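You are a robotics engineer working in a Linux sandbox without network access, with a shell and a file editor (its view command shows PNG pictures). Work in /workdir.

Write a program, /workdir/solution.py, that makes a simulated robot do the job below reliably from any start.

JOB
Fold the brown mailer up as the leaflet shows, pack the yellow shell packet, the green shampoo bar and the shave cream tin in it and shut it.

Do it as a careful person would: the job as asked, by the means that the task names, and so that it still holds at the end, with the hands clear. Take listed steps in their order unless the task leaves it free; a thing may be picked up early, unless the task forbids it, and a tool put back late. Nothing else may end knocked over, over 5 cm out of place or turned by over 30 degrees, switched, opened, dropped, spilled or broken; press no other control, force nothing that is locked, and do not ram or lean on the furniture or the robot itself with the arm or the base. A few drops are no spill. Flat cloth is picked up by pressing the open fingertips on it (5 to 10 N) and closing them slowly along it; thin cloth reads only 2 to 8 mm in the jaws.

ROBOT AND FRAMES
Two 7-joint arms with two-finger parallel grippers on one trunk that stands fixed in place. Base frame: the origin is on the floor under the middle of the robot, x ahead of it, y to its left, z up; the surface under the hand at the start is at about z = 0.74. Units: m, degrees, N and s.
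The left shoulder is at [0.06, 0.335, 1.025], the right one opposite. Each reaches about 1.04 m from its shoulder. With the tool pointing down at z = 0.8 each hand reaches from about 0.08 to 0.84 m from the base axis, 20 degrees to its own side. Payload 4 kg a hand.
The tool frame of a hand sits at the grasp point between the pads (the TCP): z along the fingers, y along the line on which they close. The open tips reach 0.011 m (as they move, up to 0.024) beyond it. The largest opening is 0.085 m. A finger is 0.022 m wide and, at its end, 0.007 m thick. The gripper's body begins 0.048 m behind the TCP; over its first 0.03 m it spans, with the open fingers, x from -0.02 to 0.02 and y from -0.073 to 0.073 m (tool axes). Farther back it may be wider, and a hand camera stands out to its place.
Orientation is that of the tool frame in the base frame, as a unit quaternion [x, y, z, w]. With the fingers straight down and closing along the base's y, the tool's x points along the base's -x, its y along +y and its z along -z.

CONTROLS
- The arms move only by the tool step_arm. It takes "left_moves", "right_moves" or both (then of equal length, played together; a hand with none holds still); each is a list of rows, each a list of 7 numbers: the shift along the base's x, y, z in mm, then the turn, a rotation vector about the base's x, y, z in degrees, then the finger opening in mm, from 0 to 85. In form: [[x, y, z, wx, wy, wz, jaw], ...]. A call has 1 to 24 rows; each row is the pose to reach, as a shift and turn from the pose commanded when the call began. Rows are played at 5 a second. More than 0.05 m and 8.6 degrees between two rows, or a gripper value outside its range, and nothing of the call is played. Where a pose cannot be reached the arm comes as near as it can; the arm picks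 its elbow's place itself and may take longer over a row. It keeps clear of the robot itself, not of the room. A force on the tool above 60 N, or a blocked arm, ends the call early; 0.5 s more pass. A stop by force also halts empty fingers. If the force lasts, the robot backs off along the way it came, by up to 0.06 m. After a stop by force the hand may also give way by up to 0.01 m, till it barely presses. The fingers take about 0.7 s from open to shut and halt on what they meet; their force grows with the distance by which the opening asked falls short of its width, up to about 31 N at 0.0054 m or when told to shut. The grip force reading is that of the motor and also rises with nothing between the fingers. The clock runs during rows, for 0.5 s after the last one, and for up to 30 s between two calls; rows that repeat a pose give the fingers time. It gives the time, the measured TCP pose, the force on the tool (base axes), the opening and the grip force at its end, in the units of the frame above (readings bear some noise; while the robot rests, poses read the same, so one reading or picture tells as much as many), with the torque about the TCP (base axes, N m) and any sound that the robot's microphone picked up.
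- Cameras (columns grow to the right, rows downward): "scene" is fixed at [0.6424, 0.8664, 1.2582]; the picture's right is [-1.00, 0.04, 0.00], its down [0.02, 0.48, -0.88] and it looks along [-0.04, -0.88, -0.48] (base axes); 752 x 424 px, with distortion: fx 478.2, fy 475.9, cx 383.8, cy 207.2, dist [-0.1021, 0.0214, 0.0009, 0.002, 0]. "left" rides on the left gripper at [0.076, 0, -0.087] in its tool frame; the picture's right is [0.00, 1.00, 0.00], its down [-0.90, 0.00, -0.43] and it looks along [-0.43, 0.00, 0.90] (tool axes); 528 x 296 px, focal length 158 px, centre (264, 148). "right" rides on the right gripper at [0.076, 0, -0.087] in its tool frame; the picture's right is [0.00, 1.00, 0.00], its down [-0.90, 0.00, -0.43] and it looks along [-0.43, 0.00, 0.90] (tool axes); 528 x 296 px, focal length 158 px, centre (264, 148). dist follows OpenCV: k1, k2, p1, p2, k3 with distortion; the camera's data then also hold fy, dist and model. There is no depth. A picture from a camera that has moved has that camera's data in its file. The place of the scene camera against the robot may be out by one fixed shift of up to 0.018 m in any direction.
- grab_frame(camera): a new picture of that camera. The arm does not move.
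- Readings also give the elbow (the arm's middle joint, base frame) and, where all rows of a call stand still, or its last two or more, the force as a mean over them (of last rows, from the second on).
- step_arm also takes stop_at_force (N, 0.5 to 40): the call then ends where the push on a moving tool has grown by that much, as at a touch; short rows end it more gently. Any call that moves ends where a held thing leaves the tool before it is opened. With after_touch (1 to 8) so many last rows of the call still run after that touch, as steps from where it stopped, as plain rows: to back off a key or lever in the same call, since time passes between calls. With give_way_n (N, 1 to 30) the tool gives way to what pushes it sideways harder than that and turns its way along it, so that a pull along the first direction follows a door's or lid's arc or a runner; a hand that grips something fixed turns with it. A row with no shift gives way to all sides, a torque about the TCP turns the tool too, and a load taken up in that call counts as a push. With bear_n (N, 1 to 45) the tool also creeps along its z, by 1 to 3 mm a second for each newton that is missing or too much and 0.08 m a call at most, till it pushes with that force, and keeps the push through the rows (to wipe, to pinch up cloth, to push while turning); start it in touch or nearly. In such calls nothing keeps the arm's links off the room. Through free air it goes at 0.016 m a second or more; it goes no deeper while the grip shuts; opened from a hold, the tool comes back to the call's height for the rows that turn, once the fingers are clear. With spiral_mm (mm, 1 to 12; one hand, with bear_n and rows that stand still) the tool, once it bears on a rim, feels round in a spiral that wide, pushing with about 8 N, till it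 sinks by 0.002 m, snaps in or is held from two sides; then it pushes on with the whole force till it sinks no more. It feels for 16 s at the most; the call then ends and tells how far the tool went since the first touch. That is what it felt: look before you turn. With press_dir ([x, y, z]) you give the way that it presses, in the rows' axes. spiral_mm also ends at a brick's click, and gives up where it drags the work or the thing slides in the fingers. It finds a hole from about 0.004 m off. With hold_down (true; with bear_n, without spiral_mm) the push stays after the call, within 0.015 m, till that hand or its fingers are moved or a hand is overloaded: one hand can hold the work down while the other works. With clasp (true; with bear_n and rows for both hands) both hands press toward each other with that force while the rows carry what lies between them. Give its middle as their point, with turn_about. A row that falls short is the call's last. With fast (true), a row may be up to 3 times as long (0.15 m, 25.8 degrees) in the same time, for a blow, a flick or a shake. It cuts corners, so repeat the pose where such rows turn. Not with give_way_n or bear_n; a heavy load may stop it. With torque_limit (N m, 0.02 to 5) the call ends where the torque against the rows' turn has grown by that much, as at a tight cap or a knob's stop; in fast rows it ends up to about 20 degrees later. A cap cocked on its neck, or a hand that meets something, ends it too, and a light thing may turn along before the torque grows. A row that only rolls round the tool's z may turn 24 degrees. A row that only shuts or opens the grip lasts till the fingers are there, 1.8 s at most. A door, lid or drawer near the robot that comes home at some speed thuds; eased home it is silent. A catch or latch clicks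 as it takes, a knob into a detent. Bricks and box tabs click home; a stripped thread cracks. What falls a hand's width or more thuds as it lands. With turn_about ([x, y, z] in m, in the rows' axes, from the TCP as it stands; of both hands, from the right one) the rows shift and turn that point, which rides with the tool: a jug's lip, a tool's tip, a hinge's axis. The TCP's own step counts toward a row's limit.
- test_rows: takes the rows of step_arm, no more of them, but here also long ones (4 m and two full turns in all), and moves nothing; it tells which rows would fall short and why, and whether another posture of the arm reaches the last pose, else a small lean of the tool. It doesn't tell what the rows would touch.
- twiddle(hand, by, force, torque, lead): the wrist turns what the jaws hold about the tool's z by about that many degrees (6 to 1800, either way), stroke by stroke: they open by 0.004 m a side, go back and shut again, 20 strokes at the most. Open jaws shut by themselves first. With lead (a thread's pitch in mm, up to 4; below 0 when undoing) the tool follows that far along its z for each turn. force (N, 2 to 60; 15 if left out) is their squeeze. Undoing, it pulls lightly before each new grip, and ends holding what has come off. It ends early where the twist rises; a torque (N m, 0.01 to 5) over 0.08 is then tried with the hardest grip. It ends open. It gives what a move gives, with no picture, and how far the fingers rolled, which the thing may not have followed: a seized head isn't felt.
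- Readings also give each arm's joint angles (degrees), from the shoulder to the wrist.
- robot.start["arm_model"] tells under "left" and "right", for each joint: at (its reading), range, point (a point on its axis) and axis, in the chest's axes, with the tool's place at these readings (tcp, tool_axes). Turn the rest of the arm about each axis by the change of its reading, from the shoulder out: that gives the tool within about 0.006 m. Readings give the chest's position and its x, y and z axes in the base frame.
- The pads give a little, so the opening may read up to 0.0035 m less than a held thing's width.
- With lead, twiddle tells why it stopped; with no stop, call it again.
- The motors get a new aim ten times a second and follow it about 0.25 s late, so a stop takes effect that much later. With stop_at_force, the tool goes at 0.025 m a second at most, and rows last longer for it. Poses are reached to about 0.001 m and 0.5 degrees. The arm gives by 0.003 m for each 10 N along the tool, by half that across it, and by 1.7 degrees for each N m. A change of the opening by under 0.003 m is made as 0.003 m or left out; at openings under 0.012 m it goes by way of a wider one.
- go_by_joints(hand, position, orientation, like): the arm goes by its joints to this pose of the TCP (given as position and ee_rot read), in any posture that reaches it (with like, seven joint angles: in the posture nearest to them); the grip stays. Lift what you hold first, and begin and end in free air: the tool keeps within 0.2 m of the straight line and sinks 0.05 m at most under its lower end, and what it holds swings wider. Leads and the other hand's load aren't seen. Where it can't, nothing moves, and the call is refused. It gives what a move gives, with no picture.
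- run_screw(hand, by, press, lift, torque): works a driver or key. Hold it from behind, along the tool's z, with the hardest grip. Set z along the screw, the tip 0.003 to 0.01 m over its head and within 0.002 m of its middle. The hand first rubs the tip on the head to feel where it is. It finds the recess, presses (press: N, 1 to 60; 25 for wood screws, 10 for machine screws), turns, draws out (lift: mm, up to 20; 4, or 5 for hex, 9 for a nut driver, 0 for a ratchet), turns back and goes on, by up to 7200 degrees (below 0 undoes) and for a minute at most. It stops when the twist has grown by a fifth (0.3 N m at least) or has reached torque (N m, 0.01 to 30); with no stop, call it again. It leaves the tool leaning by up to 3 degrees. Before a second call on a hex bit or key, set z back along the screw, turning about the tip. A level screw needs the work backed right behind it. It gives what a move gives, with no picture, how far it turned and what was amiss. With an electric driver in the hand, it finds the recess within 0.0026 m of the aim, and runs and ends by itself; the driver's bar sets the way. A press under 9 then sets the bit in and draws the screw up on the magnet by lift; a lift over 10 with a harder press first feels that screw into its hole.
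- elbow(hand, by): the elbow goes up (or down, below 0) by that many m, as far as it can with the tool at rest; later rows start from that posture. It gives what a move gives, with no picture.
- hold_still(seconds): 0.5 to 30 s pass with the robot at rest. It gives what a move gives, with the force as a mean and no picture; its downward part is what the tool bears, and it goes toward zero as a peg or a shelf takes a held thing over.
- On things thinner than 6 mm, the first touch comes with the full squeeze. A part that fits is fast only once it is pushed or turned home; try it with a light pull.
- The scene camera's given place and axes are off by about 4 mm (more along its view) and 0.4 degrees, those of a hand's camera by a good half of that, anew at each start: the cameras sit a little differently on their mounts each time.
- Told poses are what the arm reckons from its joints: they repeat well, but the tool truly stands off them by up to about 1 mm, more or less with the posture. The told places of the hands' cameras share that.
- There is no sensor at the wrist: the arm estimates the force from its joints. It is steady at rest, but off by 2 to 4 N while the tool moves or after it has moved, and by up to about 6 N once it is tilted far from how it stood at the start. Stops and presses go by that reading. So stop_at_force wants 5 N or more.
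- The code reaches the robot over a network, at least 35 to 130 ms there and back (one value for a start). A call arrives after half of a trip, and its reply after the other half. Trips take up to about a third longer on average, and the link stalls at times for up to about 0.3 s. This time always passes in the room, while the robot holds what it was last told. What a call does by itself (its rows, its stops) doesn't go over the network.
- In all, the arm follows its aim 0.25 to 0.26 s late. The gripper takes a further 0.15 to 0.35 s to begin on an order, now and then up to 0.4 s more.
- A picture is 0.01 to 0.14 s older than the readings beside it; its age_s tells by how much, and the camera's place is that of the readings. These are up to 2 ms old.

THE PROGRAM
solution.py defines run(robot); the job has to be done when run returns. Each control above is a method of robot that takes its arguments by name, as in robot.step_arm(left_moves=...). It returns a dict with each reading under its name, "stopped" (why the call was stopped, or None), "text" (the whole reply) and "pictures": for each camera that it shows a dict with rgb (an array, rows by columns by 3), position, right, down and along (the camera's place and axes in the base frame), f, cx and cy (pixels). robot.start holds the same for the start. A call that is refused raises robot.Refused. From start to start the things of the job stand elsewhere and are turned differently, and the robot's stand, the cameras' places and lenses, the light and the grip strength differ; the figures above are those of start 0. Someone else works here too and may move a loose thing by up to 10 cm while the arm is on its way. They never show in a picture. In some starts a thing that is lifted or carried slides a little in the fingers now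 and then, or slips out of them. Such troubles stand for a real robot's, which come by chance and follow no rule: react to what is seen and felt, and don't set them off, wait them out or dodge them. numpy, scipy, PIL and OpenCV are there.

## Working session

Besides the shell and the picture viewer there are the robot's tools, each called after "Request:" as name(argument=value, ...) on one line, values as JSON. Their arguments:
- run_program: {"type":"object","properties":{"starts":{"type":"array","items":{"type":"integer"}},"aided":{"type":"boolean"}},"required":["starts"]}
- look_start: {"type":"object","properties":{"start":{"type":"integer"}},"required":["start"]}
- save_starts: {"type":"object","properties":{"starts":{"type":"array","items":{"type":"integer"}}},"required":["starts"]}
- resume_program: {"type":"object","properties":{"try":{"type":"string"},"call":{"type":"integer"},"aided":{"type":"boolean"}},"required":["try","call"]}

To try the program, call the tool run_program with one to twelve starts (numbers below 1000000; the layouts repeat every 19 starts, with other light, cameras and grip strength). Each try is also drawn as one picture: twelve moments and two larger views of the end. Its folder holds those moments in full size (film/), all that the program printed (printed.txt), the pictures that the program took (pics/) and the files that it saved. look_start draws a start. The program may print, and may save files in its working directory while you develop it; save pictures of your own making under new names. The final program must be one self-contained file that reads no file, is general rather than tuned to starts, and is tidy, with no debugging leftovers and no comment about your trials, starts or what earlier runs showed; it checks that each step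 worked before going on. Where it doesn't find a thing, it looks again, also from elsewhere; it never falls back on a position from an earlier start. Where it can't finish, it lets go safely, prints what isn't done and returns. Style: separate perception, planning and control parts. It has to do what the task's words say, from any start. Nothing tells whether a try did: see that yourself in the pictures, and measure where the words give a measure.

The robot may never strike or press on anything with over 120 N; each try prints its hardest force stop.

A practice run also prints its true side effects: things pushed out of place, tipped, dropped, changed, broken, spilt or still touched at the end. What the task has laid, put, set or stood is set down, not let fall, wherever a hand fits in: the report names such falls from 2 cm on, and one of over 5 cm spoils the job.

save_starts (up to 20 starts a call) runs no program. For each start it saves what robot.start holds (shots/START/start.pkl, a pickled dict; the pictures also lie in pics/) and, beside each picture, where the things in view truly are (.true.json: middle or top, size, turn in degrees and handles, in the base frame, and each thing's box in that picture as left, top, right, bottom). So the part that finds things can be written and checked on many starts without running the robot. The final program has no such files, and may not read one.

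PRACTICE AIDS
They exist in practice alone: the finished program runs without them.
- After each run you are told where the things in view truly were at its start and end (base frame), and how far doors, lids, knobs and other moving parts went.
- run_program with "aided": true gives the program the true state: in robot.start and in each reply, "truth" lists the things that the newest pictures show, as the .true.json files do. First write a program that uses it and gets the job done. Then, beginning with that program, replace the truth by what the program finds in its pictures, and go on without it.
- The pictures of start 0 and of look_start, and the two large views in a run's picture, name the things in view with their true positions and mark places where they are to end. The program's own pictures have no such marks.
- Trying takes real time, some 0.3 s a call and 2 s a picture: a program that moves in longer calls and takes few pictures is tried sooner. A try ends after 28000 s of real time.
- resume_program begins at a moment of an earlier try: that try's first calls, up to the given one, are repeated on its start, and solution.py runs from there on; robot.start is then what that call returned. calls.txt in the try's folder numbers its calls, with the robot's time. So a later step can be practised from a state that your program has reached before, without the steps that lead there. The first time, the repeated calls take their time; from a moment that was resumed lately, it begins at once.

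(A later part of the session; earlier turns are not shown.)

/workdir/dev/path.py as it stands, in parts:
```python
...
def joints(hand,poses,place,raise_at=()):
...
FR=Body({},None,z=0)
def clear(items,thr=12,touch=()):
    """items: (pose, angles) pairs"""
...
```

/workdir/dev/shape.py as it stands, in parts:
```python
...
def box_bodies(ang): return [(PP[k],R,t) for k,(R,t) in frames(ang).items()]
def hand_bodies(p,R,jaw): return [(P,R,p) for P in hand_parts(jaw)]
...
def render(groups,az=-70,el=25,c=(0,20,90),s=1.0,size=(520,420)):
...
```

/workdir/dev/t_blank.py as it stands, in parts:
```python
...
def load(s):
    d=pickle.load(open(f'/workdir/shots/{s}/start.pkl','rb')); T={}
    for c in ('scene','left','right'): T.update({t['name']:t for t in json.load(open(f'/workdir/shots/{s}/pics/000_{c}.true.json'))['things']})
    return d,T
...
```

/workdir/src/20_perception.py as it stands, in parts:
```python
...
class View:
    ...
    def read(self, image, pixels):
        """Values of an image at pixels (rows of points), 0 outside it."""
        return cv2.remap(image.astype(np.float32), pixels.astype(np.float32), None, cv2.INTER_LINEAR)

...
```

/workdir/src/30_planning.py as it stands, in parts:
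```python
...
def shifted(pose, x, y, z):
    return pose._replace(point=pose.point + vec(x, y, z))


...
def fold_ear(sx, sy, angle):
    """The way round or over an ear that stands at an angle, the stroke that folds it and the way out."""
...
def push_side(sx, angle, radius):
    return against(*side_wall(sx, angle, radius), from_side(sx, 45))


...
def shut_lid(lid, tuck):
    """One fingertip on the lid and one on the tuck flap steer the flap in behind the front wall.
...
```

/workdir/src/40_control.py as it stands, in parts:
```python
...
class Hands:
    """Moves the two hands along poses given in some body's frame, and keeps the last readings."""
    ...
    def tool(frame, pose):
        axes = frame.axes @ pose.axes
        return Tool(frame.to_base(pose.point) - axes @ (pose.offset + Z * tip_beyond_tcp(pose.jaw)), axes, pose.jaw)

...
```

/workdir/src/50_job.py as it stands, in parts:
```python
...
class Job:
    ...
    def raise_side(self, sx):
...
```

```bash
cd /workdir; awk '/^== 13/,0' runs/045_start16/log.txt | cut -c1-170 | head -100
```

```text
== 13 fold the tuck flap in (call 384, 1247s real)
#385 680s l:[-240 -30 130] F[-1 1 0] w14 [-0.5 -0.7 0.1] 
#386 682s l:[-240 -30 130] F[-1 1 -1] w14 [-0.5 -0.7 0.1] 
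#387 683s r:[240 -30 129] F[1 0 1] w14 [-0.5 -0.7 0.1] 
#389 690s r:[240 -30 130] F[0 -1 -2] w14 [-0.5 -0.7 0.1] 
#390 693s r:[117 -18 104] F[4 -1 0] w60 [-0.5 -0.7 0.1] 
 L56 ag0.93 n257 sp[0.3 0.2 0.1] err [0.4 0.3 0.3]
#393 695s r:[102 -18 81] F[3 0 0] w60 [0.4 0.3 0.3] 
#394 696s r:[102 -18 71] F[1 -1 1] w60 [0.4 0.3 0.3] 
#395 698s r:[101 -18 71] F[6 -3 24] w61 [0.4 0.3 0.3] 
#396 699s r:[101 -18 71] F[2 -1 25] w61 [0.4 0.3 0.3] 
#398 elbow left
#399 706s l:[-171 70 222] F[0 1 0] w41 j6=112 [0.4 0.3 0.3] F89
 L57 ag0.96 n199 sp[0.3 0.3 0.1] err [0.6 0.3 0.3] LID-8/-5.4
#402 708s l:[-99 81 220] F[-1 0 1] w41 [0.6 0.3 0.3] 
#403 711s l:[-56 80 221] F[-1 0 0] w3 [0.6 0.3 0.3] LID-7
#405 717s l:[-56 43 173] F[1 -1 4] w3 [0.6 0.3 0.3] LID-6 LW-12 T119
#407 725s l:[-170 46 203] F[-1 0 1] w35 [0.6 0.3 0.3] LW-1
 L58 ag0.84 n260 sp[0.3 0.2 0.2] err [-1. 3.2 0.4] T67/119.0
== 14 fold the left wing in (call 409, 1332s real)
#410 729s l:[-186 123 130] F[0 1 1] w46 [-1. 3.2 0.4] T67
 L59 ag0.83 n277 sp[0.3 0.3 0.2] err [0.5 1.7 0.1] LID-8/-6.7 T67/67.2
#413 730s l:[-124 122 116] F[-1 1 0] w46 [0.5 1.7 0.1] 
#414 734s l:[-94 53 126] F[-4 2 -1] w46 [-0.3 0.5 0.1] LW83
#415 736s l:[-58 50 119] F[-1 1 2] w42 [-0.3 0.5 0.1] LW135
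#416 737s l:[-55 62 120] F[-1 2 3] w10 [-0.4 1.5 0.1] LW170
#418 745s l:[-168 52 118] F[0 1 2] w47 [-0.4 1.5 0.1] LW100
 L60 ag0.80 n225 sp[0.2 0.2 0.1] err [0.2 0.8 -0.2] LW97/99.5
== 15 fold the right wing in (call 420, 1383s real)
#421 ! stopped in row 3 (right hand): the held thing left the tool;
#422 748s r:[201 -20 127] F[-1 -1 -2] w59 [0.2 0.8 -0.2] 
#423 750s r:[241 -30 130] F[0 0 0] w14 [0.2 0.8 -0.2] 
#424 753s r:[239 -30 131] F[2 0 0] w14 [0.2 0.8 -0.2] 
#425 756s l:[-241 -30 130] F[0 1 0] w14 [0.2 0.8 -0.2] 
#426 757s l:[-240 -30 130] F[0 2 0] w14 [0.2 0.8 -0.2] 
#427 759s l:[-117 -18 104] F[-1 1 1] w60 [0.2 0.8 -0.2] 
 L61 ag0.96 n241 sp[0.3 0.2 0.1] err [-0.5 0.7 -0.3]
#430 761s l:[-101 -18 82] F[-1 1 2] w60 [-0.5 0.7 -0.3] B90
#431 763s l:[-102 -18 72] F[-1 2 2] w60 [-0.5 0.7 -0.3] 
#432 764s l:[-103 -17 70] F[-2 -1 22] w62 [-0.5 0.7 -0.3] 
#433 766s l:[-103 -18 70] F[-2 -1 25] w62 [-0.5 0.7 -0.3] 
#435 elbow right
#436 772s r:[185 120 132] F[1 1 -1] w46 ey-402 [-0.5 0.7 -0.3] 
 L62 ag0.85 n292 sp[0.3 0.3 0.2] err [-0.9 0.6 0.] LID-18/-5.0 T68/67.0
#439 774s r:[125 130 108] F[2 0 0] w46 [-0.9 0.6 0.] 
#440 777s r:[95 61 129] F[6 -1 1] w46 [-0.9 0.6 0.] RW73
#441 779s r:[58 58 117] F[4 -2 -2] w43 [-0.9 0.6 0.] RW141
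#442 781s r:[54 68 117] F[0 -5 -2] w11 [-0.9 0.6 0.] RW172
#444 788s r:[167 60 116] F[-2 -1 0] w46 ey-390 [0.1 0.7 0.] RW100
 L63 ag0.93 n247 sp[0.3 0.3 0.2] err [0.2 0.5 -0.3] RW97/100.5
== 16 shut the lid (call 446, 1461s real)
#447 792s r:[99 84 233] F[0 1 -1] w62 [0.2 0.5 -0.3] 
 L64 ag0.93 n267 sp[0.3 0.3 0.2] err [0.3 0.3 -0.4] LID-7/-6.1 T70/66.8
#450 794s r:[0 84 219] F[1 0 0] w62 [0.3 0.3 -0.4] 
#451 796s r:[-1 44 180] F[0 1 2] w62 [0.3 0.3 -0.4] LID7 T98
#452 799s r:[-1 6 162] F[0 1 2] w32 [0.3 0.3 -0.4] LID22 T108
#453 801s r:[-2 -23 125] F[2 -2 4] w41 [0.3 0.3 -0.4] LID45 T110
 joints [-12.6, 36.1, -3.1, 109.9, -30.9, 47.5, -46.7] [94.6, 46.1, 39.9, 97.7, 9.4, 23.1, -173.0]
#454 ! right hand out of reach, approached as far as the arm can: row 7 (row 7: the arm would meet the robot's body; short by 0.005 m and 2.0 degrees)
#454 804s r:[-1 -31 105] F[1 0 4] w41 j7=-173 [0.3 0.3 -0.4] LID58
 joints [-12.6, 36.1, -3.2, 109.9, -30.9, 47.5, -46.7] [94.9, 46.5, 40.1, 97.6, 9.1, 23.1, -173.3]
#455 ! right hand out of reach, approached as far as the arm can: row 2 (row 2: the arm would meet the robot's body; short by 0.006 m and 0.0 degrees)
#455 805s r:[-1 -32 102] F[1 -1 3] w40 j7=-173 [0.3 0.3 -0.4] LID61
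FAIL a pose is out of reach
#456 807s l:[-104 -17 67] F[-2 2 18] w74 [0.1 1.3 -0.4] 
#457 ! stopped in row 3 (left hand): the held thing left the tool; 
#458 809s l:[-131 -18 125] F[-1 1 1] w72 [-1. 2.1 -0.4] 
#459 810s l:[-135 5 155] F[-1 1 0] w72 [-1. 2.1 -0.4] 
#460 812s r:[-1 -32 103] F[1 0 0] w50 j7=-173 [-0.2 3.2 -0.4] LID58 T106
 joints [-13.0, 30.5, 0.0, 98.9, -26.3, 64.0, -53.0] [94.8, 46.6, 40.1, 97.5, 9.0, 22.9, -173.2]
#461 ! right hand out of reach, approached as far as the arm can: row 1 (row 1: the arm would meet the robot's body; short by 0.005 m and 0.0 degrees) | stopped in row 1 
#461 812s r:[-2 -32 103] F[0 0 0] w50 j7=-173 [-0.2 3.2 -0.4] 
#462 814s l:[-134 4 155] F[-1 2 1] w82 [-0.2 3.2 -0.4] 
#463 815s l:[-165 5 218] F[0 1 0] w82 [-0.2 3.2 -0.4] 
#464 816s l:[-164 0 249] F[-1 1 0] w82 [-0.2 3.2 -0.4] 
#465 817s r:[-1 -32 103] F[0 -1 2] w61 j7=-173 [-0.5 5.2 -0.4] LID56 T99
 joints [-15.2, 24.8, 1.7, 89.3, -23.9, 79.4, -56.3] [94.6, 46.8, 40.0, 97.5, 8.9, 22.8, -173.2]
#466 ! right hand out of reach, approached as far as the arm can: row 1 (row 1: the arm would meet the robot's body; short by 0.007 m and 0.0 degrees) | stopped in row 1 
#466 818s r:[-1 -33 103] F[0 -1 2] w61 j7=-173 [-0.5 5.2 -0.4] 
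#467 819s l:[-164 0 249] F[-1 2 0] w85 [-0.5 5.2 -0.4] 
#468 820s l:[-194 0 312] F[0 1 0] w85 [-0.5 5.2 -0.4] 
#469 821s l:[-194 -5 342] F[-1 2 0] w85 [-0.5 5.2 -0.4] 
#470 823s r:[-2 -32 103] F[2 -2 0] w71 j7=-173 [-0.9 7.2 -0.4] T94
 joints [-17.8, 22.4, 3.1, 75.6, -23.1, 95.6, -59.1] [94.3, 47.1, 39.9, 97.3, 8.7, 22.6, -173.0]
#471 ! right hand out of reach, approached as far as the arm can: row 1 (row 1: the arm would meet the robot's body; short by 0.008 m and 0.0 degrees) | stopped in row 1 
#471 824s r:[-1 -32 103] F[2 0 -1] w71 j7=-173 [-1.4 10.1 -0.4] LID54 T91
#472 825s l:[-193 -5 341] F[-1 1 0] w85 [-1.4 10.1 -0.4] 
#473 826s r:[-1 -32 103] F[1 -1 0] w81 j7=-173 [-1.5 11.1 -0.4] LID51 T67
 joints [-17.8, 22.4, 3.1, 75.6, -23.1, 95.6, -59.1] [94.4, 46.0, 39.2, 97.6, 11.2, 23.4, -175.2]
#474 ! right hand out of reach, approached as far as the arm can: row 1 (row 1: the arm would meet the robot's body; short by 0.007 m and 0.0 degrees)
#474 827s r:[1 -38 112] F[2 -1 2] w81 j7=-175 [-0.8 1.1 -1.4] LID45
#475 828s r:[-6 1 142] F[2 -2 -3] w81 j7=-160 [-0.9 7.2 -1.4] LID29
END 1554s real [460. 160. -101.] B90 LID29 LBE90 LW99 RBE90 LO90 RW100 RO90 LT94 T68 LI86 F89 RFE90 LFE90 RT93 RI87
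```

```bash
cd /workdir; for s in 3 10; do awk '/^== 16/,0' runs/045_start$s/log.txt | cut -c1-150; done; for s in 3 12 18 10 0 16; do echo "--- $s"; awk '/^== /{st=$2} /j[0-9]=|ey-|!/{ if ($0 !~ /left the tool|heard/) {n=""; for(i=1;i<=NF;i++) if ($i ~ /^(j[0-9]=|ey-|[lr]:\[)/) n=n" "($i ~ /^[lr]:/ ? substr($i,1,1) : $i); if ($0 ~ /!/) n=substr($0,1,110); if (st!=ls) printf "\n%s:",st; ls=st; printf "%s;",n}}' runs/045_start$s/log.txt | cut -c1-330; echo; done
```

```text
== 16 shut the lid (call 454, 1423s real)
#455 792s r:[98 82 233] F[-1 1 0] w62 [-0.1 -1. 0.4] 
 L66 ag0.87 n275 sp[0.4 0.3 0.2] err [-0.4 -2.3 -0.3] LID-1/-5.6 T67/66.7
#458 794s r:[-1 69 218] F[-1 1 0] w62 [-0.4 -2.3 -0.3] 
#459 796s r:[-1 43 180] F[0 0 2] w62 [-0.4 -2.3 -0.3] LID3 T102
#460 797s r:[-2 6 164] F[0 0 4] w39 [-0.4 -2.3 -0.3] B91 LID18 T105
#461 800s r:[-2 -23 126] F[-1 -1 4] w40 [-0.4 -2.3 -0.3] LID44 T113
 joints [-13.2, 38.0, -6.1, 105.0, -25.6, 50.4, -48.0] [94.4, 47.3, 43.6, 92.6, -3.4, 30.0, -164.9]
#462 ! right hand out of reach, approached as far as the arm can: row 5 (row 5: the arm would meet the robot's body; short by 0.004 m and 1.0 degrees)
#462 802s r:[-2 -30 112] F[0 -3 4] w41 j7=-165 [-0.4 -2.3 -0.3] LID54
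 joints [-13.2, 38.0, -6.1, 105.0, -25.6, 50.4, -48.0] [94.4, 48.0, 41.4, 92.9, 3.3, 29.3, -172.2]
#463 ! right hand out of reach, approached as far as the arm can: row 3 (row 3: the arm would meet the robot's body; short by 0.004 m and 1.0 degrees)
#463 803s r:[-1 -33 105] F[0 -3 4] w41 j7=-172 [-0.4 -2.3 -0.3] LID59
#464 806s r:[0 -58 75] F[0 1 3] w54 [-0.4 -2.3 -0.3] LID87 T93
#465 809s r:[-1 -53 67] F[3 3 15] w56 [-0.4 -2.3 -0.3] LID91 T88
#466 810s r:[0 -58 96] F[-1 1 0] w54 [-0.4 -2.3 -0.3] 
#467 812s r:[122 -84 145] F[0 0 0] w85 [-0.4 -2.3 -0.3] 
#468 ! stopped in row 3 (left hand): the held thing left the tool; 
#469 815s l:[-202 -20 127] F[1 1 1] w60 [-0.4 -2.3 -0.3] 
 L67 ag0.96 n249 sp[0.4 0.7 0.3] err [-0.9 -3. 0.3] LID94/91.2
END 1485s real [454. 161. -105.] RO90 RFE90 RT94 RBE90 F89 B91 RI86 RW100 LID91 LO90 LFE90 LT94 LI85 LBE90 LW99 T88
== 16 shut the lid (call 466, 1447s real)
#467 818s r:[99 70 234] F[1 -3 0] w62 [-0.6 -0.5 1.5] 
 L68 ag0.80 n233 sp[0.5 0.4 0.2] err [1.7 1.1 0.7] LID1/-1.4 T67/66.3 LO123/89.6
#470 820s r:[-1 66 217] F[-1 -2 1] w62 [1.7 1.1 0.7] 
#471 822s r:[0 44 181] F[0 -2 2] w62 [1.7 1.1 0.7] LID5 T98
#472 824s r:[-1 6 164] F[0 -2 4] w39 [1.7 1.1 0.7] LID19 T102
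#473 827s r:[-1 -22 126] F[2 -4 4] w41 [1.7 1.1 0.7] LID44 T111
 joints [-10.4, 34.4, 1.4, 113.3, -35.9, 46.2, -44.4] [94.4, 45.4, 39.7, 98.6, 8.5, 21.2, -169.9]
#474 ! right hand out of reach, approached as far as the arm can: row 7 (row 7: the arm would meet the robot's body; short by 0.005 m and 2.0 degrees)
#474 830s r:[-1 -32 106] F[0 -4 3] w41 j7=-170 [1.7 1.1 0.7] LID58
#475 833s r:[0 -43 88] F[-1 -3 1] w45 j7=-161 [1.7 1.1 0.7] LID73 T103
#476 835s r:[-1 -60 76] F[-1 -3 3] w56 [1.7 1.1 0.7] LID86 T93
#477 838s r:[-1 -53 66] F[3 1 15] w56 [1.7 1.1 0.7] LID91 T88
#478 839s r:[-1 -59 96] F[0 -2 0] w53 [1.7 1.1 0.7] 
#479 841s r:[121 -86 144] F[0 -1 -1] w85 [1.7 1.1 0.7] 
#480 ! stopped in row 3 (left hand): the held thing left the tool; 
#481 844s l:[-202 -20 127] F[3 0 0] w60 [1.7 1.1 0.7] 
 L69 ag0.95 n284 sp[0.4 0.4 0.2] err [-0.9 0.9 -0.1] LID87/91.2 LO123/89.6
END 1513s real [452. 164. -96.] B91 LO90 F89 LBE90 LFE90 LT92 RO90 LI88 RBE90 RI88 LID91 RW99 RT92 LW98 RFE90 T88
--- 3

2: r j7=-159; r j7=-161;
4: r j6=15; l j6=2 j7=164; l j6=-4 j7=164; l j6=-4 j7=164; l j6=-4 j7=164;
5: r ey-399; r j7=168;
8: r j6=5 ey-444; r j6=14; r j6=-20; r j6=-41; r j6=-38; r j6=-38; r j6=-38; r j6=-38; r j6=-38; r j6=-37; r j6=-47; r j6=-45; r j6=-22; r j5=-160 j6=-55; r j5=-168 j6=-73;
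9: l j6=6; l j6=3; l j6=4; l j6=2; l j6=2; l j6=2; l j6=3;
13: l j6=117; l j6=109;
16:#462 ! right hand out of reach, approached as far as the arm can: row 5 (row 5: the arm would meet the robot's; r j7=-165;#463 ! right hand out of reach, approached as far as the arm can: row 3 (row 3: the arm would meet the robot's; r j7=-172;

--- 12

2: r j6=-10; r j6=-25; r j6=-12; r j6=-9; r j6=-25;
3: l r j6=-48; r j6=-54; r j6=-48; r j6=-47; r j6=-48; r j6=-47;
4: r j6=-53; r j6=-33; r j6=-26; r j6=-25; r j6=-25; r j6=-24; l j6=12; l j6=9; l j6=9; l j6=9; r j6=-36 ey-399; r j6=-60; r j6=-77;
5: r ey-438; r j7=168;
6: l j4=137;
8: r ey-399; r j6=-29; r j6=-50; r j6=-48; r j6=-46; r j6=-47; r j6=-48; r j6=-48; r j6=-47; r j6=-56; r j6=-54; r j6=-35; r j6=-67; r j6=-83 ey-391;
9: l j6=4; l j6=-2; l j6=-1; l j6=-1; l j6=-1; l j6=-2; l j6=-3;

--- 18

4: l j6=13; l j6=13; l j6=13;
5: r j6=11 ey-411; r j7=168;
8: r j6=-1 ey-421;#211 ! the right upper arm leant on something, up to 51 N | stopped in row 2 (right hand): the arm was blocked; r j6=-2 ey-431;#212 ! the right upper arm leant on something, up to 7 N; r j6=-2 ey-431; r j6=14 ey-415; r j6=14 j7=163; r j6=13; r j6=-22; r j6=-43; r j6=-41; r j6=-40; r j6=-41; r j6=-41; r j6=-40; 
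9: l j6=5; l j6=2; l j6=2; l j6=2; l j6=2; l j6=1; l j6=1;
10: l j4=145; l j4=145; l j4=136 r; l j4=136; l j4=145; l j4=145; l j4=136 r; l j4=136; l j4=146; l j4=146; l j4=136 r; l j4=136;

--- 10

5: r j7=172;
8: r j6=4; r j6=7; r j6=-35; r j6=-58; r j6=-55; r j6=-54; r j6=-55; r j6=-55; r j6=-55; r j6=-54; r j6=-62; r j6=-61; r j6=-38; r j6=-66; r j6=-81;
9: l j6=4; l j6=-1; l j6=-1; l j6=-0; l j6=-0; l j6=-2; l j6=-1; l j6=14;
13: l j6=108;
15: r ey-403;
16:#474 ! right hand out of reach, approached as far as the arm can: row 7 (row 7: the arm would meet the robot's; r j7=-170; r j7=-161;

--- 0

2: r j6=-11; r j6=-23; r j6=0; r j6=-3;
4: l j6=5; l j6=2; l j6=1; l j6=1;
5: r ey-385; r j7=163;
6: l j4=140;
9: l j6=13; l j6=4; l j6=-2; l j6=-1; l j6=-0; l j6=-1; l j6=-2; l j6=-1; l j6=15;

--- 16

2:#51 ! the right forearm leant on something, up to 27 N; r j6=-9; r j6=-22; r j6=-8; r j6=-8; r j6=-26;
3: l r j6=-49; r j6=-55; r j6=-48; r j6=-48; r j6=-48; r j6=-47;
4: r j6=-54; r j6=-36; r j6=-28; r j6=-28; r j6=-28; r j6=-27; l j6=7; l j6=4; l j6=3; l j6=3; r j6=-39 ey-410; r j6=-61; r j6=-78;
5: r ey-404; r j7=162;
8: r ey-405; r j6=-31; r j6=-51; r j6=-48; r j6=-48; r j6=-48; r j6=-49; r j6=-49; r j6=-48; r j6=-56; r j6=-55; r j6=-36; r j6=-66; r j6=-82 ey-390;
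9: l j6=7; l j6=4; l j6=3; l j6=2; l j6=2; l j6=2; l j6=2;
10: r ey-380;
11: r ey-383;
12: r ey-382; r ey-406; r ey-410; r ey-409; r ey-410; r ey-411; r ey-410;
13: l j6=112;
15: r ey-402; r ey-390;
16:#454 ! right hand out of reach, approached as far as the arm can: row 7 (row 7: the arm would meet the robot's; r j7=-173;#455 ! right hand out of reach, approached as far as the arm can: row 2 (row 2: the arm would meet the robot's; r j7=-173; r j7=-173;#461 ! right hand out of reach, approached as far as the arm can: row 1 
```

```bash
cd /workdir; cat > tmp/e3.py <<'EOF'
exec(open('/workdir/dev/path.py').read())
def show(hand,P,place,ra,every=1):
    Q=joints(hand,P,place,ra)
    for i in range(0,len(P),every):
        r=Q[Q[:,9]==i]
        if len(r): print(i,r[-1,:8],end=' | ' if i%2==0 else '\n')
    print()
ready,st=raise_side(1,6); P=[shifted(ready,0,0,50),ready]+[p for s in st for p in s.poses[::2]+s.poses[-1:]]+[push_side(1,92,60)]
for pl in ((490,160,-103),):
  show('right',P,pl,(0,1)); show('right',P,pl,(0,1,11,12,13,14,15,16,17,18,19))
ready,st=shut_lid(-6,67); P=[ready]+[p for s in st for p in s.poses]
show('right',P,(450,160,-100),(0,1))
EOF
python3 tmp/e3.py; grep -n -A3 -B3 "#51 " runs/045_start16/log.txt | cut -c1-200; awk '/^== 5/,/^== 6/' runs/045_start12/log.txt | cut -c1-130 | head -24
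```

```text
0 [  15.   37.  -25.  106.   23.   42.   17. -270.] | 1 [  30.   40.   -3.  108.    4.   32.   34. -200.]
2 [  30.   41.   -3.  108.    4.   31.   34. -197.] | 3 [  31.   42.   -3.  106.    4.   32.   33. -191.]
4 [  31.   42.   -3.  106.    4.   32.   33. -191.] | 5 [  25.   44.   -8.  102.    2.   39.   38. -212.]
6 [  19.   46.  -12.   98.   -1.   44.   43. -235.] | 7 [  14.   49.  -15.   94.   -4.   49.   49. -261.]
8 [  14.   49.  -15.   94.   -4.   49.   49. -261.] | 9 [  13.   49.  -17.   94.   -2.   49.   54. -266.]
10 [  10.   49.  -20.   95.   -1.   47.   61. -283.] | 11 [   5.   48.  -23.  101.   -1.   39.   67. -306.]
12 [  -3.   47.  -30.  112.   -3.   22.   74. -354.] | 13 [ -14.   50.  -39.  122.   -3.    5.   81. -414.]
14 [ -19.   54.  -43.  126.   -2.   -4.   83. -446.] | 15 [ -31.   65.  -51.  129.    0.   -9.   83. -531.]
16 [ -29.   58.  -54.  128.   -4.   -5.   79. -506.] | 17 [ -23.   52.  -56.  124.   -9.   -2.   75. -464.]
18 [ -23.   52.  -56.  124.   -9.   -2.   75. -464.] | 19 [  -9.   56.  -50.  117.  -11.   -7.   73. -393.]

0 [  15.   37.  -25.  106.   23.   42.   17. -270.] | 1 [  30.   40.   -3.  108.    4.   32.   34. -200.]
2 [  30.   41.   -3.  108.    4.   31.   34. -197.] | 3 [  31.   42.   -3.  106.    4.   32.   33. -191.]
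4 [  31.   42.   -3.  106.    4.   32.   33. -191.] | 5 [  25.   44.   -8.  102.    2.   39.   38. -212.]
6 [  19.   46.  -12.   98.   -1.   44.   43. -235.] | 7 [  14.   49.  -15.   94.   -4.   49.   49. -261.]
8 [  14.   49.  -15.   94.   -4.   49.   49. -261.] | 9 [  13.   49.  -17.   94.   -2.   49.   54. -266.]
10 [  10.   49.  -20.   95.   -1.   47.   61. -283.] | 11 [  17.   45.   -6.  102.  -20.   41.   84. -250.]
12 [   8.   43.  -13.  112.  -32.   26.  101. -296.] | 13 [  -7.   46.  -28.  122.  -62.   10.  138. -372.]
14 [   7.   43.   -5.  127. -100.   29.  175. -299.] | 15 [   5.   48.    1.  130. -105.   46.  175. -306.]
16 [   8.   41.   -0.  129. -101.   42.  166. -299.] | 17 [  12.   36.   -3.  125.  -97.   37.  153. -284.]
18 [  13.   36.   -2.  125.  -97.   38.  153. -281.] | 19 [  21.   43.   -5.  118. -107.   33.  155. -234.]

0 [  47.   46.   13.   51.  -18.   75. -135. -113.] | 1 [  45.   46.    8.   54.  -14.   72. -137. -119.]
2 [  47.   44.    8.   59.  -14.   68. -138. -119.] | 3 [  48.   44.    8.   63.  -14.   65. -138. -117.]
4 [  50.   42.    8.   67.  -14.   63. -139. -118.] | 5 [  54.   40.    9.   73.  -11.   56. -142. -113.]
6 [  64.   38.   15.   83.   -5.   44. -149.  -99.] | 7 [  79.   39.   25.   92.    4.   32. -162.  -68.]
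8 [  90.   43.   35.   96.   10.   26. -172.  -40.] | 9 [  98.   48.   43.   98.    9.   23. -175.  -16.]
10 [  97.   48.   41.   98.    8.   22. -175.  -16.] | 11 [  87.   43.   31.   96.    5.   26. -168.  -39.]
12 [  74.   41.   19.   93.   -0.   30. -160.  -62.] | 13 [  64.   42.   10.   89.   -6.   36. -152.  -80.]

36-#48 69s r:[39 -141 0] F[1 -10 4] w30 [-0.4 0.6 0.] 
37-#49 72s r:[39 -140 4] F[0 -8 -3] w30 [-0.4 0.6 0.] F7
38-#50 74s r:[40 -140 5] F[-1 -8 2] w30 [-0.4 0.6 0.] 
39:#51 ! the right forearm leant on something, up to 27 N
40:#51 80s r:[41 -135 8] F[1 -6 -3] w30 j6=-9 [-0. 1.2 0.4] F15
41-#52 elbow right
42-#53 83s r:[36 -102 45] F[4 -4 -5] w0 j6=-22 [0.4 2.2 0.8] F56
43- L12 ag0.71 n218 sp[0.3 0.2 0.1] err [-0.3 0.8 -0.3] F57/55.6
== 5 fold the right ears in (call 122, 441s real)
#123 227s r:[240 -29 130] F[-1 0 -1] w14 [0. 0.4 -0.] 
#124 229s r:[240 -30 130] F[-1 0 -1] w14 [0. 0.4 -0.] 
#125 230s l:[-47 -5 4] F[3 2 11] w14 [-0.3 -0.6 -0.] 
#126 232s l:[-52 14 4] F[0 -2 6] w14 [-4.6 14.4 -1.1] B88
#127 234s l:[-147 -30 110] F[1 0 0] w14 [-2. -3. -1.1] 
 L19 ag0.93 n448 sp[0.2 0.2 0.] err [-0.9 0.2 -0.3]
#130 235s r:[241 -30 130] F[-1 0 0] w14 [-0.9 0.2 -0.3] 
#131 237s r:[240 -29 130] F[-1 0 0] w14 [-0.9 0.2 -0.3] 
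#132 238s l:[-240 -30 131] F[0 0 -1] w14 [-0.8 0.4 -0.2] 
#133 240s l:[-239 -30 130] F[0 1 -1] w14 [-0.8 0.4 -0.2] 
#134 242s l:[-56 -24 97] F[-1 0 0] w14 [-1. 0.2 -0.3] 
 L20 ag0.89 n350 sp[0.2 0.2 0.1] err [0.2 0.2 -0.3]
#137 246s l:[-46 -5 12] F[0 0 -1] w14 [0.2 0.2 -0.3] 
#138 248s l:[-46 -4 4] F[1 -1 1] w14 [0.2 0.2 -0.3] 
#139 249s l:[-46 -4 4] F[-1 -8 30] w15 [0.2 0.2 -0.3] 
#140 250s l:[-46 -5 4] F[0 0 30] w14 [0.2 0.2 -0.3] 
#142 elbow right
#144 elbow right
#145 259s r:[190 -1 45] F[-1 -2 -2] w0 ey-438 [0.4 0.5 -0.2] 
 L21 ag0.79 n189 sp[0.2 0.3 0.1] err [0.5 0.6 -0.1] RFE-47/-44.8 RBE-43/-42.4
#148 elbow right
#149 264s r:[98 110 16] F[0 -1 -2] w0 [0.6 0.2 -0.3] B91 RBE-46
#150 267s r:[72 37 16] F[0 -3 -1] w0 j7=168 [0.6 0.2 -0.3] B84 RBE148
```

```bash
cd /workdir; cat > dev/hist.py <<'EOF'
import sys,glob,pickle
for d in sorted(glob.glob(f'/workdir/runs/{sys.argv[1]}*')):
    o=[]
    for f in sorted(glob.glob(d+'/state*.pkl')):
        S=pickle.load(open(f,'rb')); m=S['bodies']['mailer']
        if m: 
            t=f"{m['x']:.0f},{m['y']:.0f},{m['yaw']:.0f}"
            if not o or abs(m['x']-l['x'])+abs(m['y']-l['y'])+3*abs(m['yaw']-l['yaw'])>8: o.append(f"{S['step']}:{t}"); l=m
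    print(d.split('_')[-1],'edge',S['edge'],*o)
EOF
python3 dev/hist.py 045; python3 dev/hist.py 044; sed -n 1,200p dev/mock.py | head -90; awk '/^== 1 /,/^== 2/' runs/045_start18/log.txt | cut -c1-150 | head -30
```

```text
start0 edge 358.0 1:491,156,-88 5:481,149,-88 6:509,173,-82 7:523,166,-89 8:496,163,-90 11:459,158,-92
start10 edge 262.0 1:443,262,-93 2:444,280,-91 5:437,274,-92 6:443,303,-93 10:498,179,-92 11:452,164,-97
start12 edge 313.0 1:478,145,-90 2:490,161,-90 5:483,158,-91 6:506,172,-86 7:519,161,-92 8:497,162,-93 11:451,156,-96
start16 edge 316.0 1:506,48,-20 2:488,159,-88 5:480,152,-88 6:497,162,-89 7:509,156,-95 11:453,159,-100
start18 edge 313.0 1:443,300,-103 2:476,192,-92 5:466,189,-93 6:478,205,-94 7:488,199,-99 9:492,185,-99 10:498,161,-98
start3 edge 184.0 1:435,72,-133 2:447,161,-91 5:440,156,-91 6:498,161,-95 7:508,153,-101 11:454,157,-104
start1 edge 262.0 1:418,198,-70 2:485,162,-89 5:477,156,-90 10:449,158,-91
start10 edge 262.0 1:443,262,-93 2:447,279,-91 4:450,281,-92 5:442,273,-92 6:438,299,-92 9:485,180,-92 10:453,162,-96
start12 edge 313.0 1:478,145,-90 2:488,161,-90 4:490,161,-94 5:481,154,-94 10:450,160,-95
start18 edge 310.0 1:443,300,-103 2:477,188,-92 5:467,184,-93 6:472,197,-93
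start3 edge 184.0 1:435,72,-133 2:447,162,-91 3:449,158,-90 5:441,156,-91
start7 edge 361.0 1:562,132,-17 2:477,195,-87 5:466,191,-88 6:465,227,-88 9:484,169,-85 10:463,159,-87
import sys,pickle,json,numpy as np,importlib.util
sys.path.insert(0,'/workdir/dev')
from kin import *; import shape as S
class Mock:
    class Refused(Exception): pass
    def __init__(s,start=0,q=None,things=None):
        d=pickle.load(open(f'/workdir/shots/{start}/start.pkl','rb')); s.A=arms(start); s.d=d
        s.q=q or {h:np.array(d[h+'_joint angles']) for h in s.A}; s.cmd={h:s.A[h].fk(s.q[h])[:2] for h in s.A}; s.jaw={h:85 for h in s.A}
        s.things=things or [x for x in json.load(open(f'/workdir/shots/{start}/pics/000_scene.true.json'))['things'] if 'now' not in x]
        s.t=0; s.n=0; s.start=dict(d,**s.reply()); s.start['pictures']=d['pictures']
    def reply(s,text='',stopped=None):
        r={'stopped':stopped,'text':'time_s: 0'+text,'time_s':s.t,'truth':s.things,'pictures':{}}
        for h in s.A:
            p,R=s.cmd[h]; r.update({h+'_position':list(p/1000),h+'_ee_rot':list(Rot.from_matrix(R).as_quat()),h+'_wrist_force':[0,0,0],h+'_mean force':[0,0,0],h+'_gripper_width':s.jaw[h]/1000,h+'_finger_force':0,h+'_joint angles':list(np.round(s.q[h]))})
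        return r
    def bodies(s,h): return S.hand_bodies(*s.cmd[h],s.jaw[h])
    def step_arm(s,left_moves=None,right_moves=None,**o):
        s.n+=1; M={h:np.array(m,float) for h,m in(('left',left_moves),('right',right_moves)) if m is not None}; c0=dict(s.cmd); warn={}; hit={}
        for i in range(len(next(iter(M.values())))):
            s.t+=.2
            for h,m in M.items():
                p=c0[h][0]+m[i,:3]; R=Rot.from_rotvec(m[i,3:6],degrees=True).as_matrix()@c0[h][1]
                lo=S.low(S.hand_bodies(p,R,m[i,6]))
                if 'stop_at_force' in o and lo[0]<743 and p[2]<s.cmd[h][0][2]-.5:
                    p[2]+=743-lo[0]; s.cmd[h]=(p,R); return s.reply(stopped='changed by as much')
                s.q[h],e,a=s.A[h].ik(s.q[h],p,R); s.cmd[h]=(p,R); s.jaw[h]=m[i,6]
                if e>2 or a>1: warn[h+' reach']=f'{h} reach row {i} {e:.0f}mm {a:.0f}deg q={np.round(s.q[h])}'
                if lo[0]<738 or (lo[0]<748 and lo[1][:3] not in('pad','bac')): warn[h+' low']=f'{h} low {lo} row {i}'
                el=s.A[h].fk(s.q[h])[2][3]
                if el[2]<900: warn[h+' elbow']=f'{h} elbow {np.round(el)}'
            if getattr(s,'exp',None):
                e0,e1,t=s.exp[i]; ang={k:e0.get(k,0)*(1-t)+v*t for k,v in e1.items()}; o_,R_=s.box
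                B=[(P,R_@R,o_+R_@p) for P,R,p in S.box_bodies(ang)]; s.B=B
                for h in s.A:
                    for dd,a,b in S.near(s.bodies(h),B,2):
                        if a[:4] in('pad+','pad-','back') and a!='backbox' and (dd>-1.5 or not ang): continue
                        key=h[0]+':'+a+'/'+b
                        if key not in hit or dd<hit[key][0]: hit[key]=(dd,i)
            n=S.near(s.bodies('left'),s.bodies('right'),10)
            if n and n[0][0]<warn.get('d',(99,))[0]: warn['d']=n[0]+(i,)
        s.t+=.5
        old=getattr(s,'old',{}); s.old=dict(hit); hit={k:v for k,v in hit.items() if k not in old or v[0]<old[k][0]-1}
        if warn or hit: print('   MOCK',s.n,*warn.values(),*[f'{k}={v[0]}@{v[1]}' for k,v in sorted(hit.items(),key=lambda x:x[1])[:7]])
        return s.reply()
    def go_by_joints(s,hand,position,orientation,like=None):
        s.n+=1; p=np.array(position)*1000; R=Rot.from_quat(orientation).as_matrix()
        s.q[hand],e,a=s.A[hand].ik(like if like is not None else s.q[hand],p,R,200); s.cmd[hand]=(p,R); s.t+=4
        if e>2: print('   MOCK gbj short',e)
        return s.reply()
    def elbow(s,hand,by): s.n+=1; s.t+=2; s.q[hand]=s.A[hand].raised(s.q[hand]); print('   MOCK elbow',s.n,hand); return s.reply()
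    def hold_still(s,seconds): s.n+=1; s.t+=seconds; return s.reply()
    def grab_frame(s,camera): s.n+=1; return {'pictures':{camera:s.d['pictures'][camera]},'stopped':None,'text':''}
if __name__=='__main__':
    sp=importlib.util.spec_from_file_location('sol','/workdir/solution.py'); m=importlib.util.module_from_spec(sp); sp.loader.exec_module(m)
    m.MOCK=int(sys.argv[2]) if len(sys.argv)>2 else 1; r=Mock(int(sys.argv[1]) if len(sys.argv)>1 else 0); m.run(r); print('time',r.t,{h:np.round(r.q[h]) for h in r.q})
== 1 slide the mailer to where both hands reach it (call 5, 20s real)
#6 24s l:[-205 0 120] F[2 -1 0] w0 r:[205 -1 120] F[1 -1 -1] w0 [0.4 -1.2 -0.] 
 L4 ag0.99 n422 sp[0.1 0.2 0.] err [0. -1.6 0.1]
#9 26s l:[-205 0 8] F[-1 -2 -1] w0 r:[205 0 8] F[1 -1 0] w0 [0. -1.6 0.1] 
#10 27s l:[-205 0 2] F[1 -3 10] w0 r:[205 0 2] F[4 -3 10] w0 [-0. -1.4 -0.] 
#11 31s l:[-90 19 3] F[-4 -1 8] w0 r:[307 111 2] F[-1 -4 11] w0 [96.9 54.8 11.4] 
#12 33s l:[-202 -3 137] F[-1 -1 -3] w0 r:[209 -1 137] F[1 -1 -1] w0 [-12. -6. -1.5] 
 L5 ag0.99 n507 sp[0.1 0.2 0.] err [-0.2 -1.8 0.]
#15 37s l:[-150 21 110] F[0 -2 -1] w85 r:[150 0 110] F[0 -1 -1] w85 [-0.1 -1.7 -0.] 
 L6 ag0.99 n448 sp[0.2 0.2 0.1] err [-0.2 -1.1 0.1]
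#21 44s l:[-241 20 110] F[1 0 0] w85 r:[240 0 110] F[0 -1 -2] w85 [-0.3 -1.2 0.1] 
 L7 ag0.93 n299 sp[0.2 0.2 0.1] err [0.1 -1.1 0.1]
== 2 fold the front wall up (call 25, 70s real)
```

```bash
cd /workdir; awk '/^== 5/,/^== 8/' runs/045_start12/log.txt | sed -n '22,75p' | cut -c1-130; for s in 3 18 10 0 16; do awk '/^== 5/,/^== 9/' runs/045_start$s/log.txt | grep -oE "^== [0-9]|[LR][FB]E[0-9]+( |$)| [FB][0-9]+( |$)|click" | tr -d '\n' | tr -s ' '; echo; done
```

```text
#148 elbow right
#149 264s r:[98 110 16] F[0 -1 -2] w0 [0.6 0.2 -0.3] B91 RBE-46
#150 267s r:[72 37 16] F[0 -3 -1] w0 j7=168 [0.6 0.2 -0.3] B84 RBE148
#152 273s r:[177 34 31] F[-2 -2 -1] w0 [0.6 0.2 -0.3] RBE85
#153 276s r:[87 -120 25] F[8 -12 21] w0 [0.3 1.2 0.1] F82
#154 279s r:[86 -26 11] F[23 1 14] w0 [-10.2 10.9 6.1] F87 RFE126
#156 284s r:[178 -32 22] F[-2 -1 -3] w0 [-9.2 10.8 6.] F84 RFE77
#157 287s r:[187 2 36] F[-2 0 -1] w0 [-9.2 10.8 6.] 
 L22 ag0.83 n145 sp[0.2 0.4 0.1] err [0.9 1.3 -0.2] RFE86/77.4 RBE86/84.5
== 6 fold the left ears in (call 159, 552s real)
#160 ! stopped in row 3 (left hand): the held thing left the tool; 
#161 291s l:[-146 -30 112] F[0 0 0] w14 [0.8 -0.5 0.2] 
#162 292s l:[-240 -29 131] F[0 -1 1] w14 [0.8 -0.5 0.2] 
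#163 296s l:[-240 -30 130] F[0 -1 0] w14 [0.8 -0.5 0.2] 
#164 298s r:[240 -30 129] F[1 0 -2] w14 [0.8 -0.5 0.2] 
#165 elbow right
#166 305s r:[240 -30 129] F[-1 -1 -1] w14 [0.8 -0.5 0.2] 
#167 307s r:[57 -25 97] F[0 -2 -1] w14 [0.9 -0.5 0.2] 
 L23 ag0.90 n318 sp[0.2 0.3 0.1] err [-0.7 0.2 0.1] RFE86/77.3
#170 312s r:[46 -4 13] F[0 -3 0] w14 [-0.7 0.2 0.1] 
#171 314s r:[46 -3 4] F[0 -3 1] w14 [-0.7 0.2 0.1] 
#172 315s r:[45 -2 3] F[5 -9 25] w15 [-0.7 0.4 0.2] 
#173 316s r:[45 -3 4] F[1 -4 29] w15 [-0.7 0.4 0.2] 
#174 320s l:[-190 -1 46] F[-3 -1 3] w0 [-0.8 0.3 0.2] 
 L24 ag0.82 n175 sp[0.2 0.2 0.1] err [-0.1 0.3 0.1] LFE-48/-44.6 LBE-43/-42.4 RFE87/77.3
#177 323s l:[-97 111 17] F[-6 2 3] w0 [-0.1 0.3 0.1] B90 LBE-46
#178 326s l:[-72 35 15] F[-4 -2 2] w0 [-0.2 0.1 0.] B86 LBE147
#180 331s l:[-177 34 30] F[-2 0 0] w0 [-0.1 0.3 0.1] B84 LBE83
#181 334s l:[-86 -121 25] F[-8 -2 30] w0 j4=137 [0.4 0.7 -0.2] F82
#182 337s l:[-89 -31 10] F[-31 -2 15] w0 [12.4 12.9 -6.6] F87 LFE140
#184 343s l:[-178 -34 20] F[-2 -1 1] w0 [11.4 12.8 -6.5] LFE81
#185 344s l:[-188 1 35] F[-1 -2 2] w0 [11.4 12.8 -6.5] 
 L25 ag0.88 n144 sp[0.2 0.2 0.1] err [0.4 0.8 0.1] LFE86/80.8 LBE86/83.2 RFE87/77.2
== 7 set the front and back wall upright (call 187, 652s real)
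#188 347s l:[-241 -31 130] F[0 -1 0] w14 [0.6 1.2 -0.1] 
#189 350s l:[-239 -30 130] F[0 -1 1] w14 [0.6 1.2 -0.1] 
#190 351s r:[43 -11 4] F[2 1 10] w14 [-1.3 -3.9 0.3] 
#191 353s r:[44 -35 4] F[0 2 9] w14 [-0.6 -21.8 -1.] F85
#192 ! stopped in row 3 (right hand): the held thing left the tool;
#193 356s r:[146 -30 112] F[-1 -2 -2] w14 [-2. -3.3 -1.2] 
 L26 ag0.95 n397 sp[0.2 0.2 0.1] err [0.2 0.1 0.2] RFE87/77.2
#196 357s l:[-240 -30 130] F[1 -1 1] w14 [0.2 0.1 0.2] 
#197 359s l:[-240 -30 130] F[1 -2 0] w14 [0.2 0.1 0.2] 
#198 elbow right
#199 362s r:[240 -30 130] F[-1 -3 0] w14 [0.2 0.1 0.2] 
#200 364s r:[240 -30 131] F[-1 -2 0] w14 [0.2 0.1 0.2] 
#201 366s r:[55 -24 96] F[-1 -1 -2] w14 [0.3 0.4 0.] 
 L27 ag0.89 n303 sp[0.2 0.2 0.1] err [-0.2 0.3 -0.] RFE87/77.2
#204 370s r:[46 -4 12] F[1 -1 -1] w14 [-0.2 0.3 -0.] 
#205 372s r:[46 -3 4] F[1 0 -1] w14 [-0.2 0.3 -0.] 
#206 373s r:[45 -2 3] F[8 -6 24] w15 [-0.9 0.2 0.2] 
#207 374s r:[45 -3 4] F[4 -3 29] w14 [-0.9 0.2 0.2] 
#210 390s l:[-225 -15 101] F[-1 0 0] w0 [-1.1 0.2 0.2] F90 B90 LID-8
== 8 roll the right wall over (call 210, 723s real)
== 5 B84 B86RBE148 RBE85RFE140RFE80== 6 B86 B84 LBE149LBE84 F82 F88 LFE127LFE76== 7 F91 == 8RFE83 F86 RFE90 RBE90 B87 clickclick F88 == 9
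== 5 B82 RBE147RBE84 F88 RFE141RFE80== 6 B88LBE148 LBE84 F82LFE143 LFE82== 7 B90 == 8 B88== 8 F86 RBE91 RFE91 RBE89 RFE89clickclick F88 == 9
== 5 B86 RBE148 B84 RBE85 F88 RFE144RFE82== 6 B90 B84 LBE145LBE82LFE143LFE82== 7 B90 == 8 F86 B89 RBE90 RFE90clickclick== 9
== 5 B89 B91 B85 RBE148 B83 RBE84 F82 F86 RFE141RFE81== 6 B88 LBE149 B85 LBE84 F82 F87 LFE141LFE81== 7 F85 B90 == 8 F89 B89 RFE83 RBE90 RFE90 clickclick F88 == 9
== 5 B91 B84 RBE148 B83 RBE85RFE145 F86 RFE82== 6 B87LBE149 B83 LBE85 F82 F87 LFE131LFE80== 7 B91 == 8 B88 F86 RBE91 RFE90 RBE89 RBE92 RBE90 clickclick F88 == 9
```

```bash
cd /workdir; for s in 3 18 10 0 16; do echo "-- $s"; awk '/^== 5/,/^== 7/' runs/045_start$s/log.txt | grep -B2 -E "[LR]FE1[0-9][0-9]( |$)" | grep -v "^--" | cut -c1-110; done; echo 044; for s in 7 1; do awk '/^== 5/,/^== 7/' runs/044_start$s/log.txt | grep -B1 -E "[LR]FE1[0-9][0-9]( |$)" | grep -v "^--" | cut -c1-110; done; cat tmp/e1.py; grep -n -A12 "def push_ear" runs/044_start1/*.py 2>/dev/null | head; ls runs/044_start1 | grep -v -E "look|state"
```

```text
-- 3
#175 290s r:[177 34 30] F[-1 1 1] w0 [-0.9 -0.9 -0.3] RBE85
#176 292s r:[88 -119 15] F[0 0 1] w0 [-1.1 -0.8 -0.3] 
#177 295s r:[74 -34 16] F[1 3 1] w0 [-1.1 -0.8 -0.3] RFE140
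#202 348s l:[-178 33 31] F[1 2 1] w0 [-0.8 -2. 0.1] LBE84
#203 351s l:[-89 -122 24] F[-5 -6 30] w0 [-0.3 -0.9 -0.5] F82
#204 354s l:[-87 -29 11] F[-23 3 13] w0 [9.3 9.1 -6.1] F88 LFE127
-- 18
#149 262s r:[178 34 30] F[0 1 -1] w0 [-0.4 -0.4 0.] RBE84
#150 265s r:[88 -119 15] F[2 1 -1] w0 [-0.4 -0.4 0.] 
#151 268s r:[74 -34 17] F[2 1 -1] w0 [-0.6 -0.4 0.] F88 RFE141
#177 320s l:[-178 34 30] F[-2 -1 -2] w0 [-0.8 -0.9 0.2] LBE84
#178 323s l:[-88 -121 25] F[-6 -8 28] w0 [-0.2 -0. -0.1] F82
#179 326s l:[-89 -30 11] F[-26 0 14] w0 [7.9 10.7 -5.6] LFE143 F87
-- 10
#145 255s r:[178 32 31] F[1 -4 2] w0 [0.6 0.6 0.1] B84 RBE85
#146 258s r:[85 -121 15] F[2 -5 1] w0 [0.6 0.6 0.1] 
#147 261s r:[74 -34 16] F[4 -4 2] w0 [0.6 0.6 0.1] F88 RFE144
#172 313s l:[-178 33 30] F[4 0 2] w0 [0.4 0.8 0.5] LBE82
#173 316s l:[-87 -121 15] F[2 1 2] w0 [0.4 0.8 0.5] 
#174 318s l:[-74 -35 16] F[2 2 3] w0 [0.4 0.8 0.5] LFE143
-- 0
#138 253s r:[178 34 30] F[-2 -1 -1] w0 [-0.1 -0.3 -0.1] B83 RBE84
#139 256s r:[89 -121 25] F[7 -10 25] w0 [-0.1 0.3 0.3] F82
#140 260s r:[88 -29 11] F[30 -4 16] w0 [-12.7 12.6 7.3] F86 RFE141
#165 311s l:[-178 33 31] F[0 -2 0] w0 [-0.4 -0.6 0.2] B85 LBE84
#166 314s l:[-88 -121 25] F[-5 -4 27] w0 j4=140 [0.4 0.7 -0.3] F82
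#167 317s l:[-89 -30 10] F[-27 -4 14] w0 [13.2 12.6 -6.6] F87 LFE141
-- 16
#163 286s r:[179 35 30] F[-1 -1 0] w0 [-0.1 0.9 -0.6] B83 RBE85
#164 289s r:[88 -119 15] F[2 -1 1] w0 [-0.1 1.1 -0.5] 
#165 292s r:[73 -35 16] F[3 0 1] w0 [-0.1 1.1 -0.5] RFE145
#190 346s l:[-178 33 29] F[0 1 1] w0 [-0.3 0.4 -0.2] B83 LBE85
#191 349s l:[-88 -122 24] F[-3 -4 29] w0 [0.3 1.2 -0.7] F82
#192 352s l:[-88 -28 11] F[-24 3 15] w0 [9.7 10.9 -6.3] F87 LFE131
044
#157 288s r:[94 -113 16] F[4 -5 2] w0 [2.4 1.2 0.2] RFE-48 LID-6
#158 291s r:[76 -31 16] F[-2 1 -2] w0 [2.2 1.2 0.4] RFE138
#186 350s l:[-92 -111 16] F[-4 -6 4] w0 [0.8 1.2 0.1] F90
#187 353s l:[-75 -33 15] F[-2 1 2] w0 [0.8 1.2 0.1] LFE141
#144 268s r:[95 -112 16] F[4 -3 0] w0 [0.2 -0.4 0.1] 
#145 271s r:[76 -32 17] F[0 3 0] w0 [0.2 -0.4 0.1] RFE134
#174 334s l:[-95 -112 15] F[-3 -4 2] w0 [0.2 -0. -0.1] F88
#175 337s l:[-76 -33 16] F[-2 -1 0] w0 [0.2 -0. -0.1] LFE138
exec(open('/workdir/dev/path.py').read())
PL=[(487,160,-95),(513,160,-85),(462,230,-95),(488,230,-85),(432,300,-95),(458,300,-85)]
def aside(sx,wrist,lean,twist): return down(outward(sx)+180+sx*(wrist-twist),lean,outward(sx)+sx*wrist)
def push_ear(sx,sy,angle,gap=0):
    c,s=cos_sin(angle); wrist=sy*12*(1-np.clip(angle/130,0,1))
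    axes=aside(sx,wrist,60,0) if sy>0 else aside(sx,wrist,np.interp(angle,(-40,90),(L0,55)),42)
    return against(vec(sx*(EAR_X+29*c),sy*(60-29*s),16),vec(sx*s,sy*c,0),axes,gap)
def ear_lookout(sx): return [at(225*sx,-15,100,slanted(90+50*sx,0.3*sx,0.3,0.9)),at(200*sx,0,70,slanted(90+70*sx,0.6*sx,0.25,0.75)),at(190*sx,0,45,aside(sx,0,45,15))]
def fold_ear(sx,sy,angle):
    start=int(np.clip(angle+9,-40,60)); ready,clear=push_ear(sx,sy,start,25),push_ear(sx,sy,80,6)
    if sy>0: wi=[at(185*sx,80,40,aside(sx,4,55,10)),shifted(ready,50*sx,17,13)._replace(axes=aside(sx,4,58,0)),shifted(ready,20*sx,11,4),ready]
    else: wi=[at(170*sx,-40,85,aside(sx,5,45,35)),shifted(ready,14*sx,-2,70)._replace(axes=aside(sx,-3,45,42)),shifted(ready,6*sx,-2,25),ready]
    st=[push_ear(sx,sy,s) for s in (*range(start,130,20),135,150)]
    return wi,st,[push_ear(sx,sy,125),push_ear(sx,sy,105),clear,shifted(clear,65*sx,0,15)._replace(axes=aside(sx,4*sy,55,25))]
for L0 in (45,50):
  for sx in (1,-1):
    for sy in (1,-1):
      wi,st,wo=fold_ear(sx,sy,-44); A=[*range(-35,130,20),135,150]
      n='RL'[sx<0]; e=n+'BF'[sy<0]+'E'; base={'F':88,'B':86,'LID':-5,n+'BE':80,n+'FE':-44}
      it=[(p,{**base,e:-44}) for p in wi]+[(p,{**base,e:a-(8 if a>130 else 0)}) for p,a in zip(st,A)]+[(p,{**base,e:a}) for p,a in zip(wo,(120,100,80,80))]
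      if sy>0 and L0>45: continue
      print(L0,e,summary(SIDE[sx],ear_lookout(sx)+wi+st+wo,(2,3),PL,skip=2)); 
      if sx>0: print('    ',clear(it,touch=[e]),'|',clear([(a._replace(point=a.point+t*(b.point-a.point)),it[0][1]) for a,b in zip(wi,wi[1:]) for t in (0,.33,.66,1)]))
830:def push_ear(sx, sy, angle, gap=0):
831-    """A hand that reaches in low from the side, on the outer face of an ear."""
832-    c, s = cos_sin(angle)
833-    wrist = outward(sx) + sx * sy * 12 * (1 - np.clip(angle / 130, 0, 1))
834-    axes = down(wrist + 180, 60, wrist) if sy > 0 else down(wrist + 180 - 25 * sx, 55, wrist)
835-    return against(vec(sx * (EAR_X + 29 * c), sy * (60 - 29 * s), 16), vec(sx * s, sy * c, 0), axes, gap)
836-
837-
838-def fold_ear(sx, sy, angle):
839-    """The way round the tip of an ear that stands at an angle, the stroke that folds it and the way out."""
calls.txt
film
film.png
log.txt
pics
printed.txt
solution.py
```

```bash
cd /workdir; cat > tmp/e4.py <<'EOF'
exec(open('/workdir/dev/path.py').read())
import cv2
for a in (-44,-48):
  wi,st,wo=fold_ear(-1,-1,a); base={'F':88,'B':86,'LID':-5,'LBE':84,'LFE':-45}
  print(wi[-1].point,[clear([(shifted(wi[-1],-dz*.16,0,dz),base)],14) for dz in (25,15,5,0)])
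p=wi[-1]; H=S.hand_bodies(*Hands.tool(FR,p)); B=S.box_bodies(base)
cv2.imwrite('/workdir/tmp/a.png',np.hstack([S.render([(H,(120,120,120)),(B,(90,150,200))],az=az,el=el,c=(-130,-90,60),s=1.6,size=(420,380)) for az,el in ((-90,89),(-60,15),(150,20))]))
EOF
python3 tmp/e4.py
```

```text
[ -89. -120.   16.] ['LFE/coup-=11@0', 'LFE/coup-=2@0', 'LFE/foll-=-1@0', 'LFE/foll-=-1@0']
[ -85. -119.   16.] ['LFE/coup-=10@0', 'LFE/coup-=1@0', 'LFE/foll-=-3@0', 'LFE/foll-=-2@0']
```

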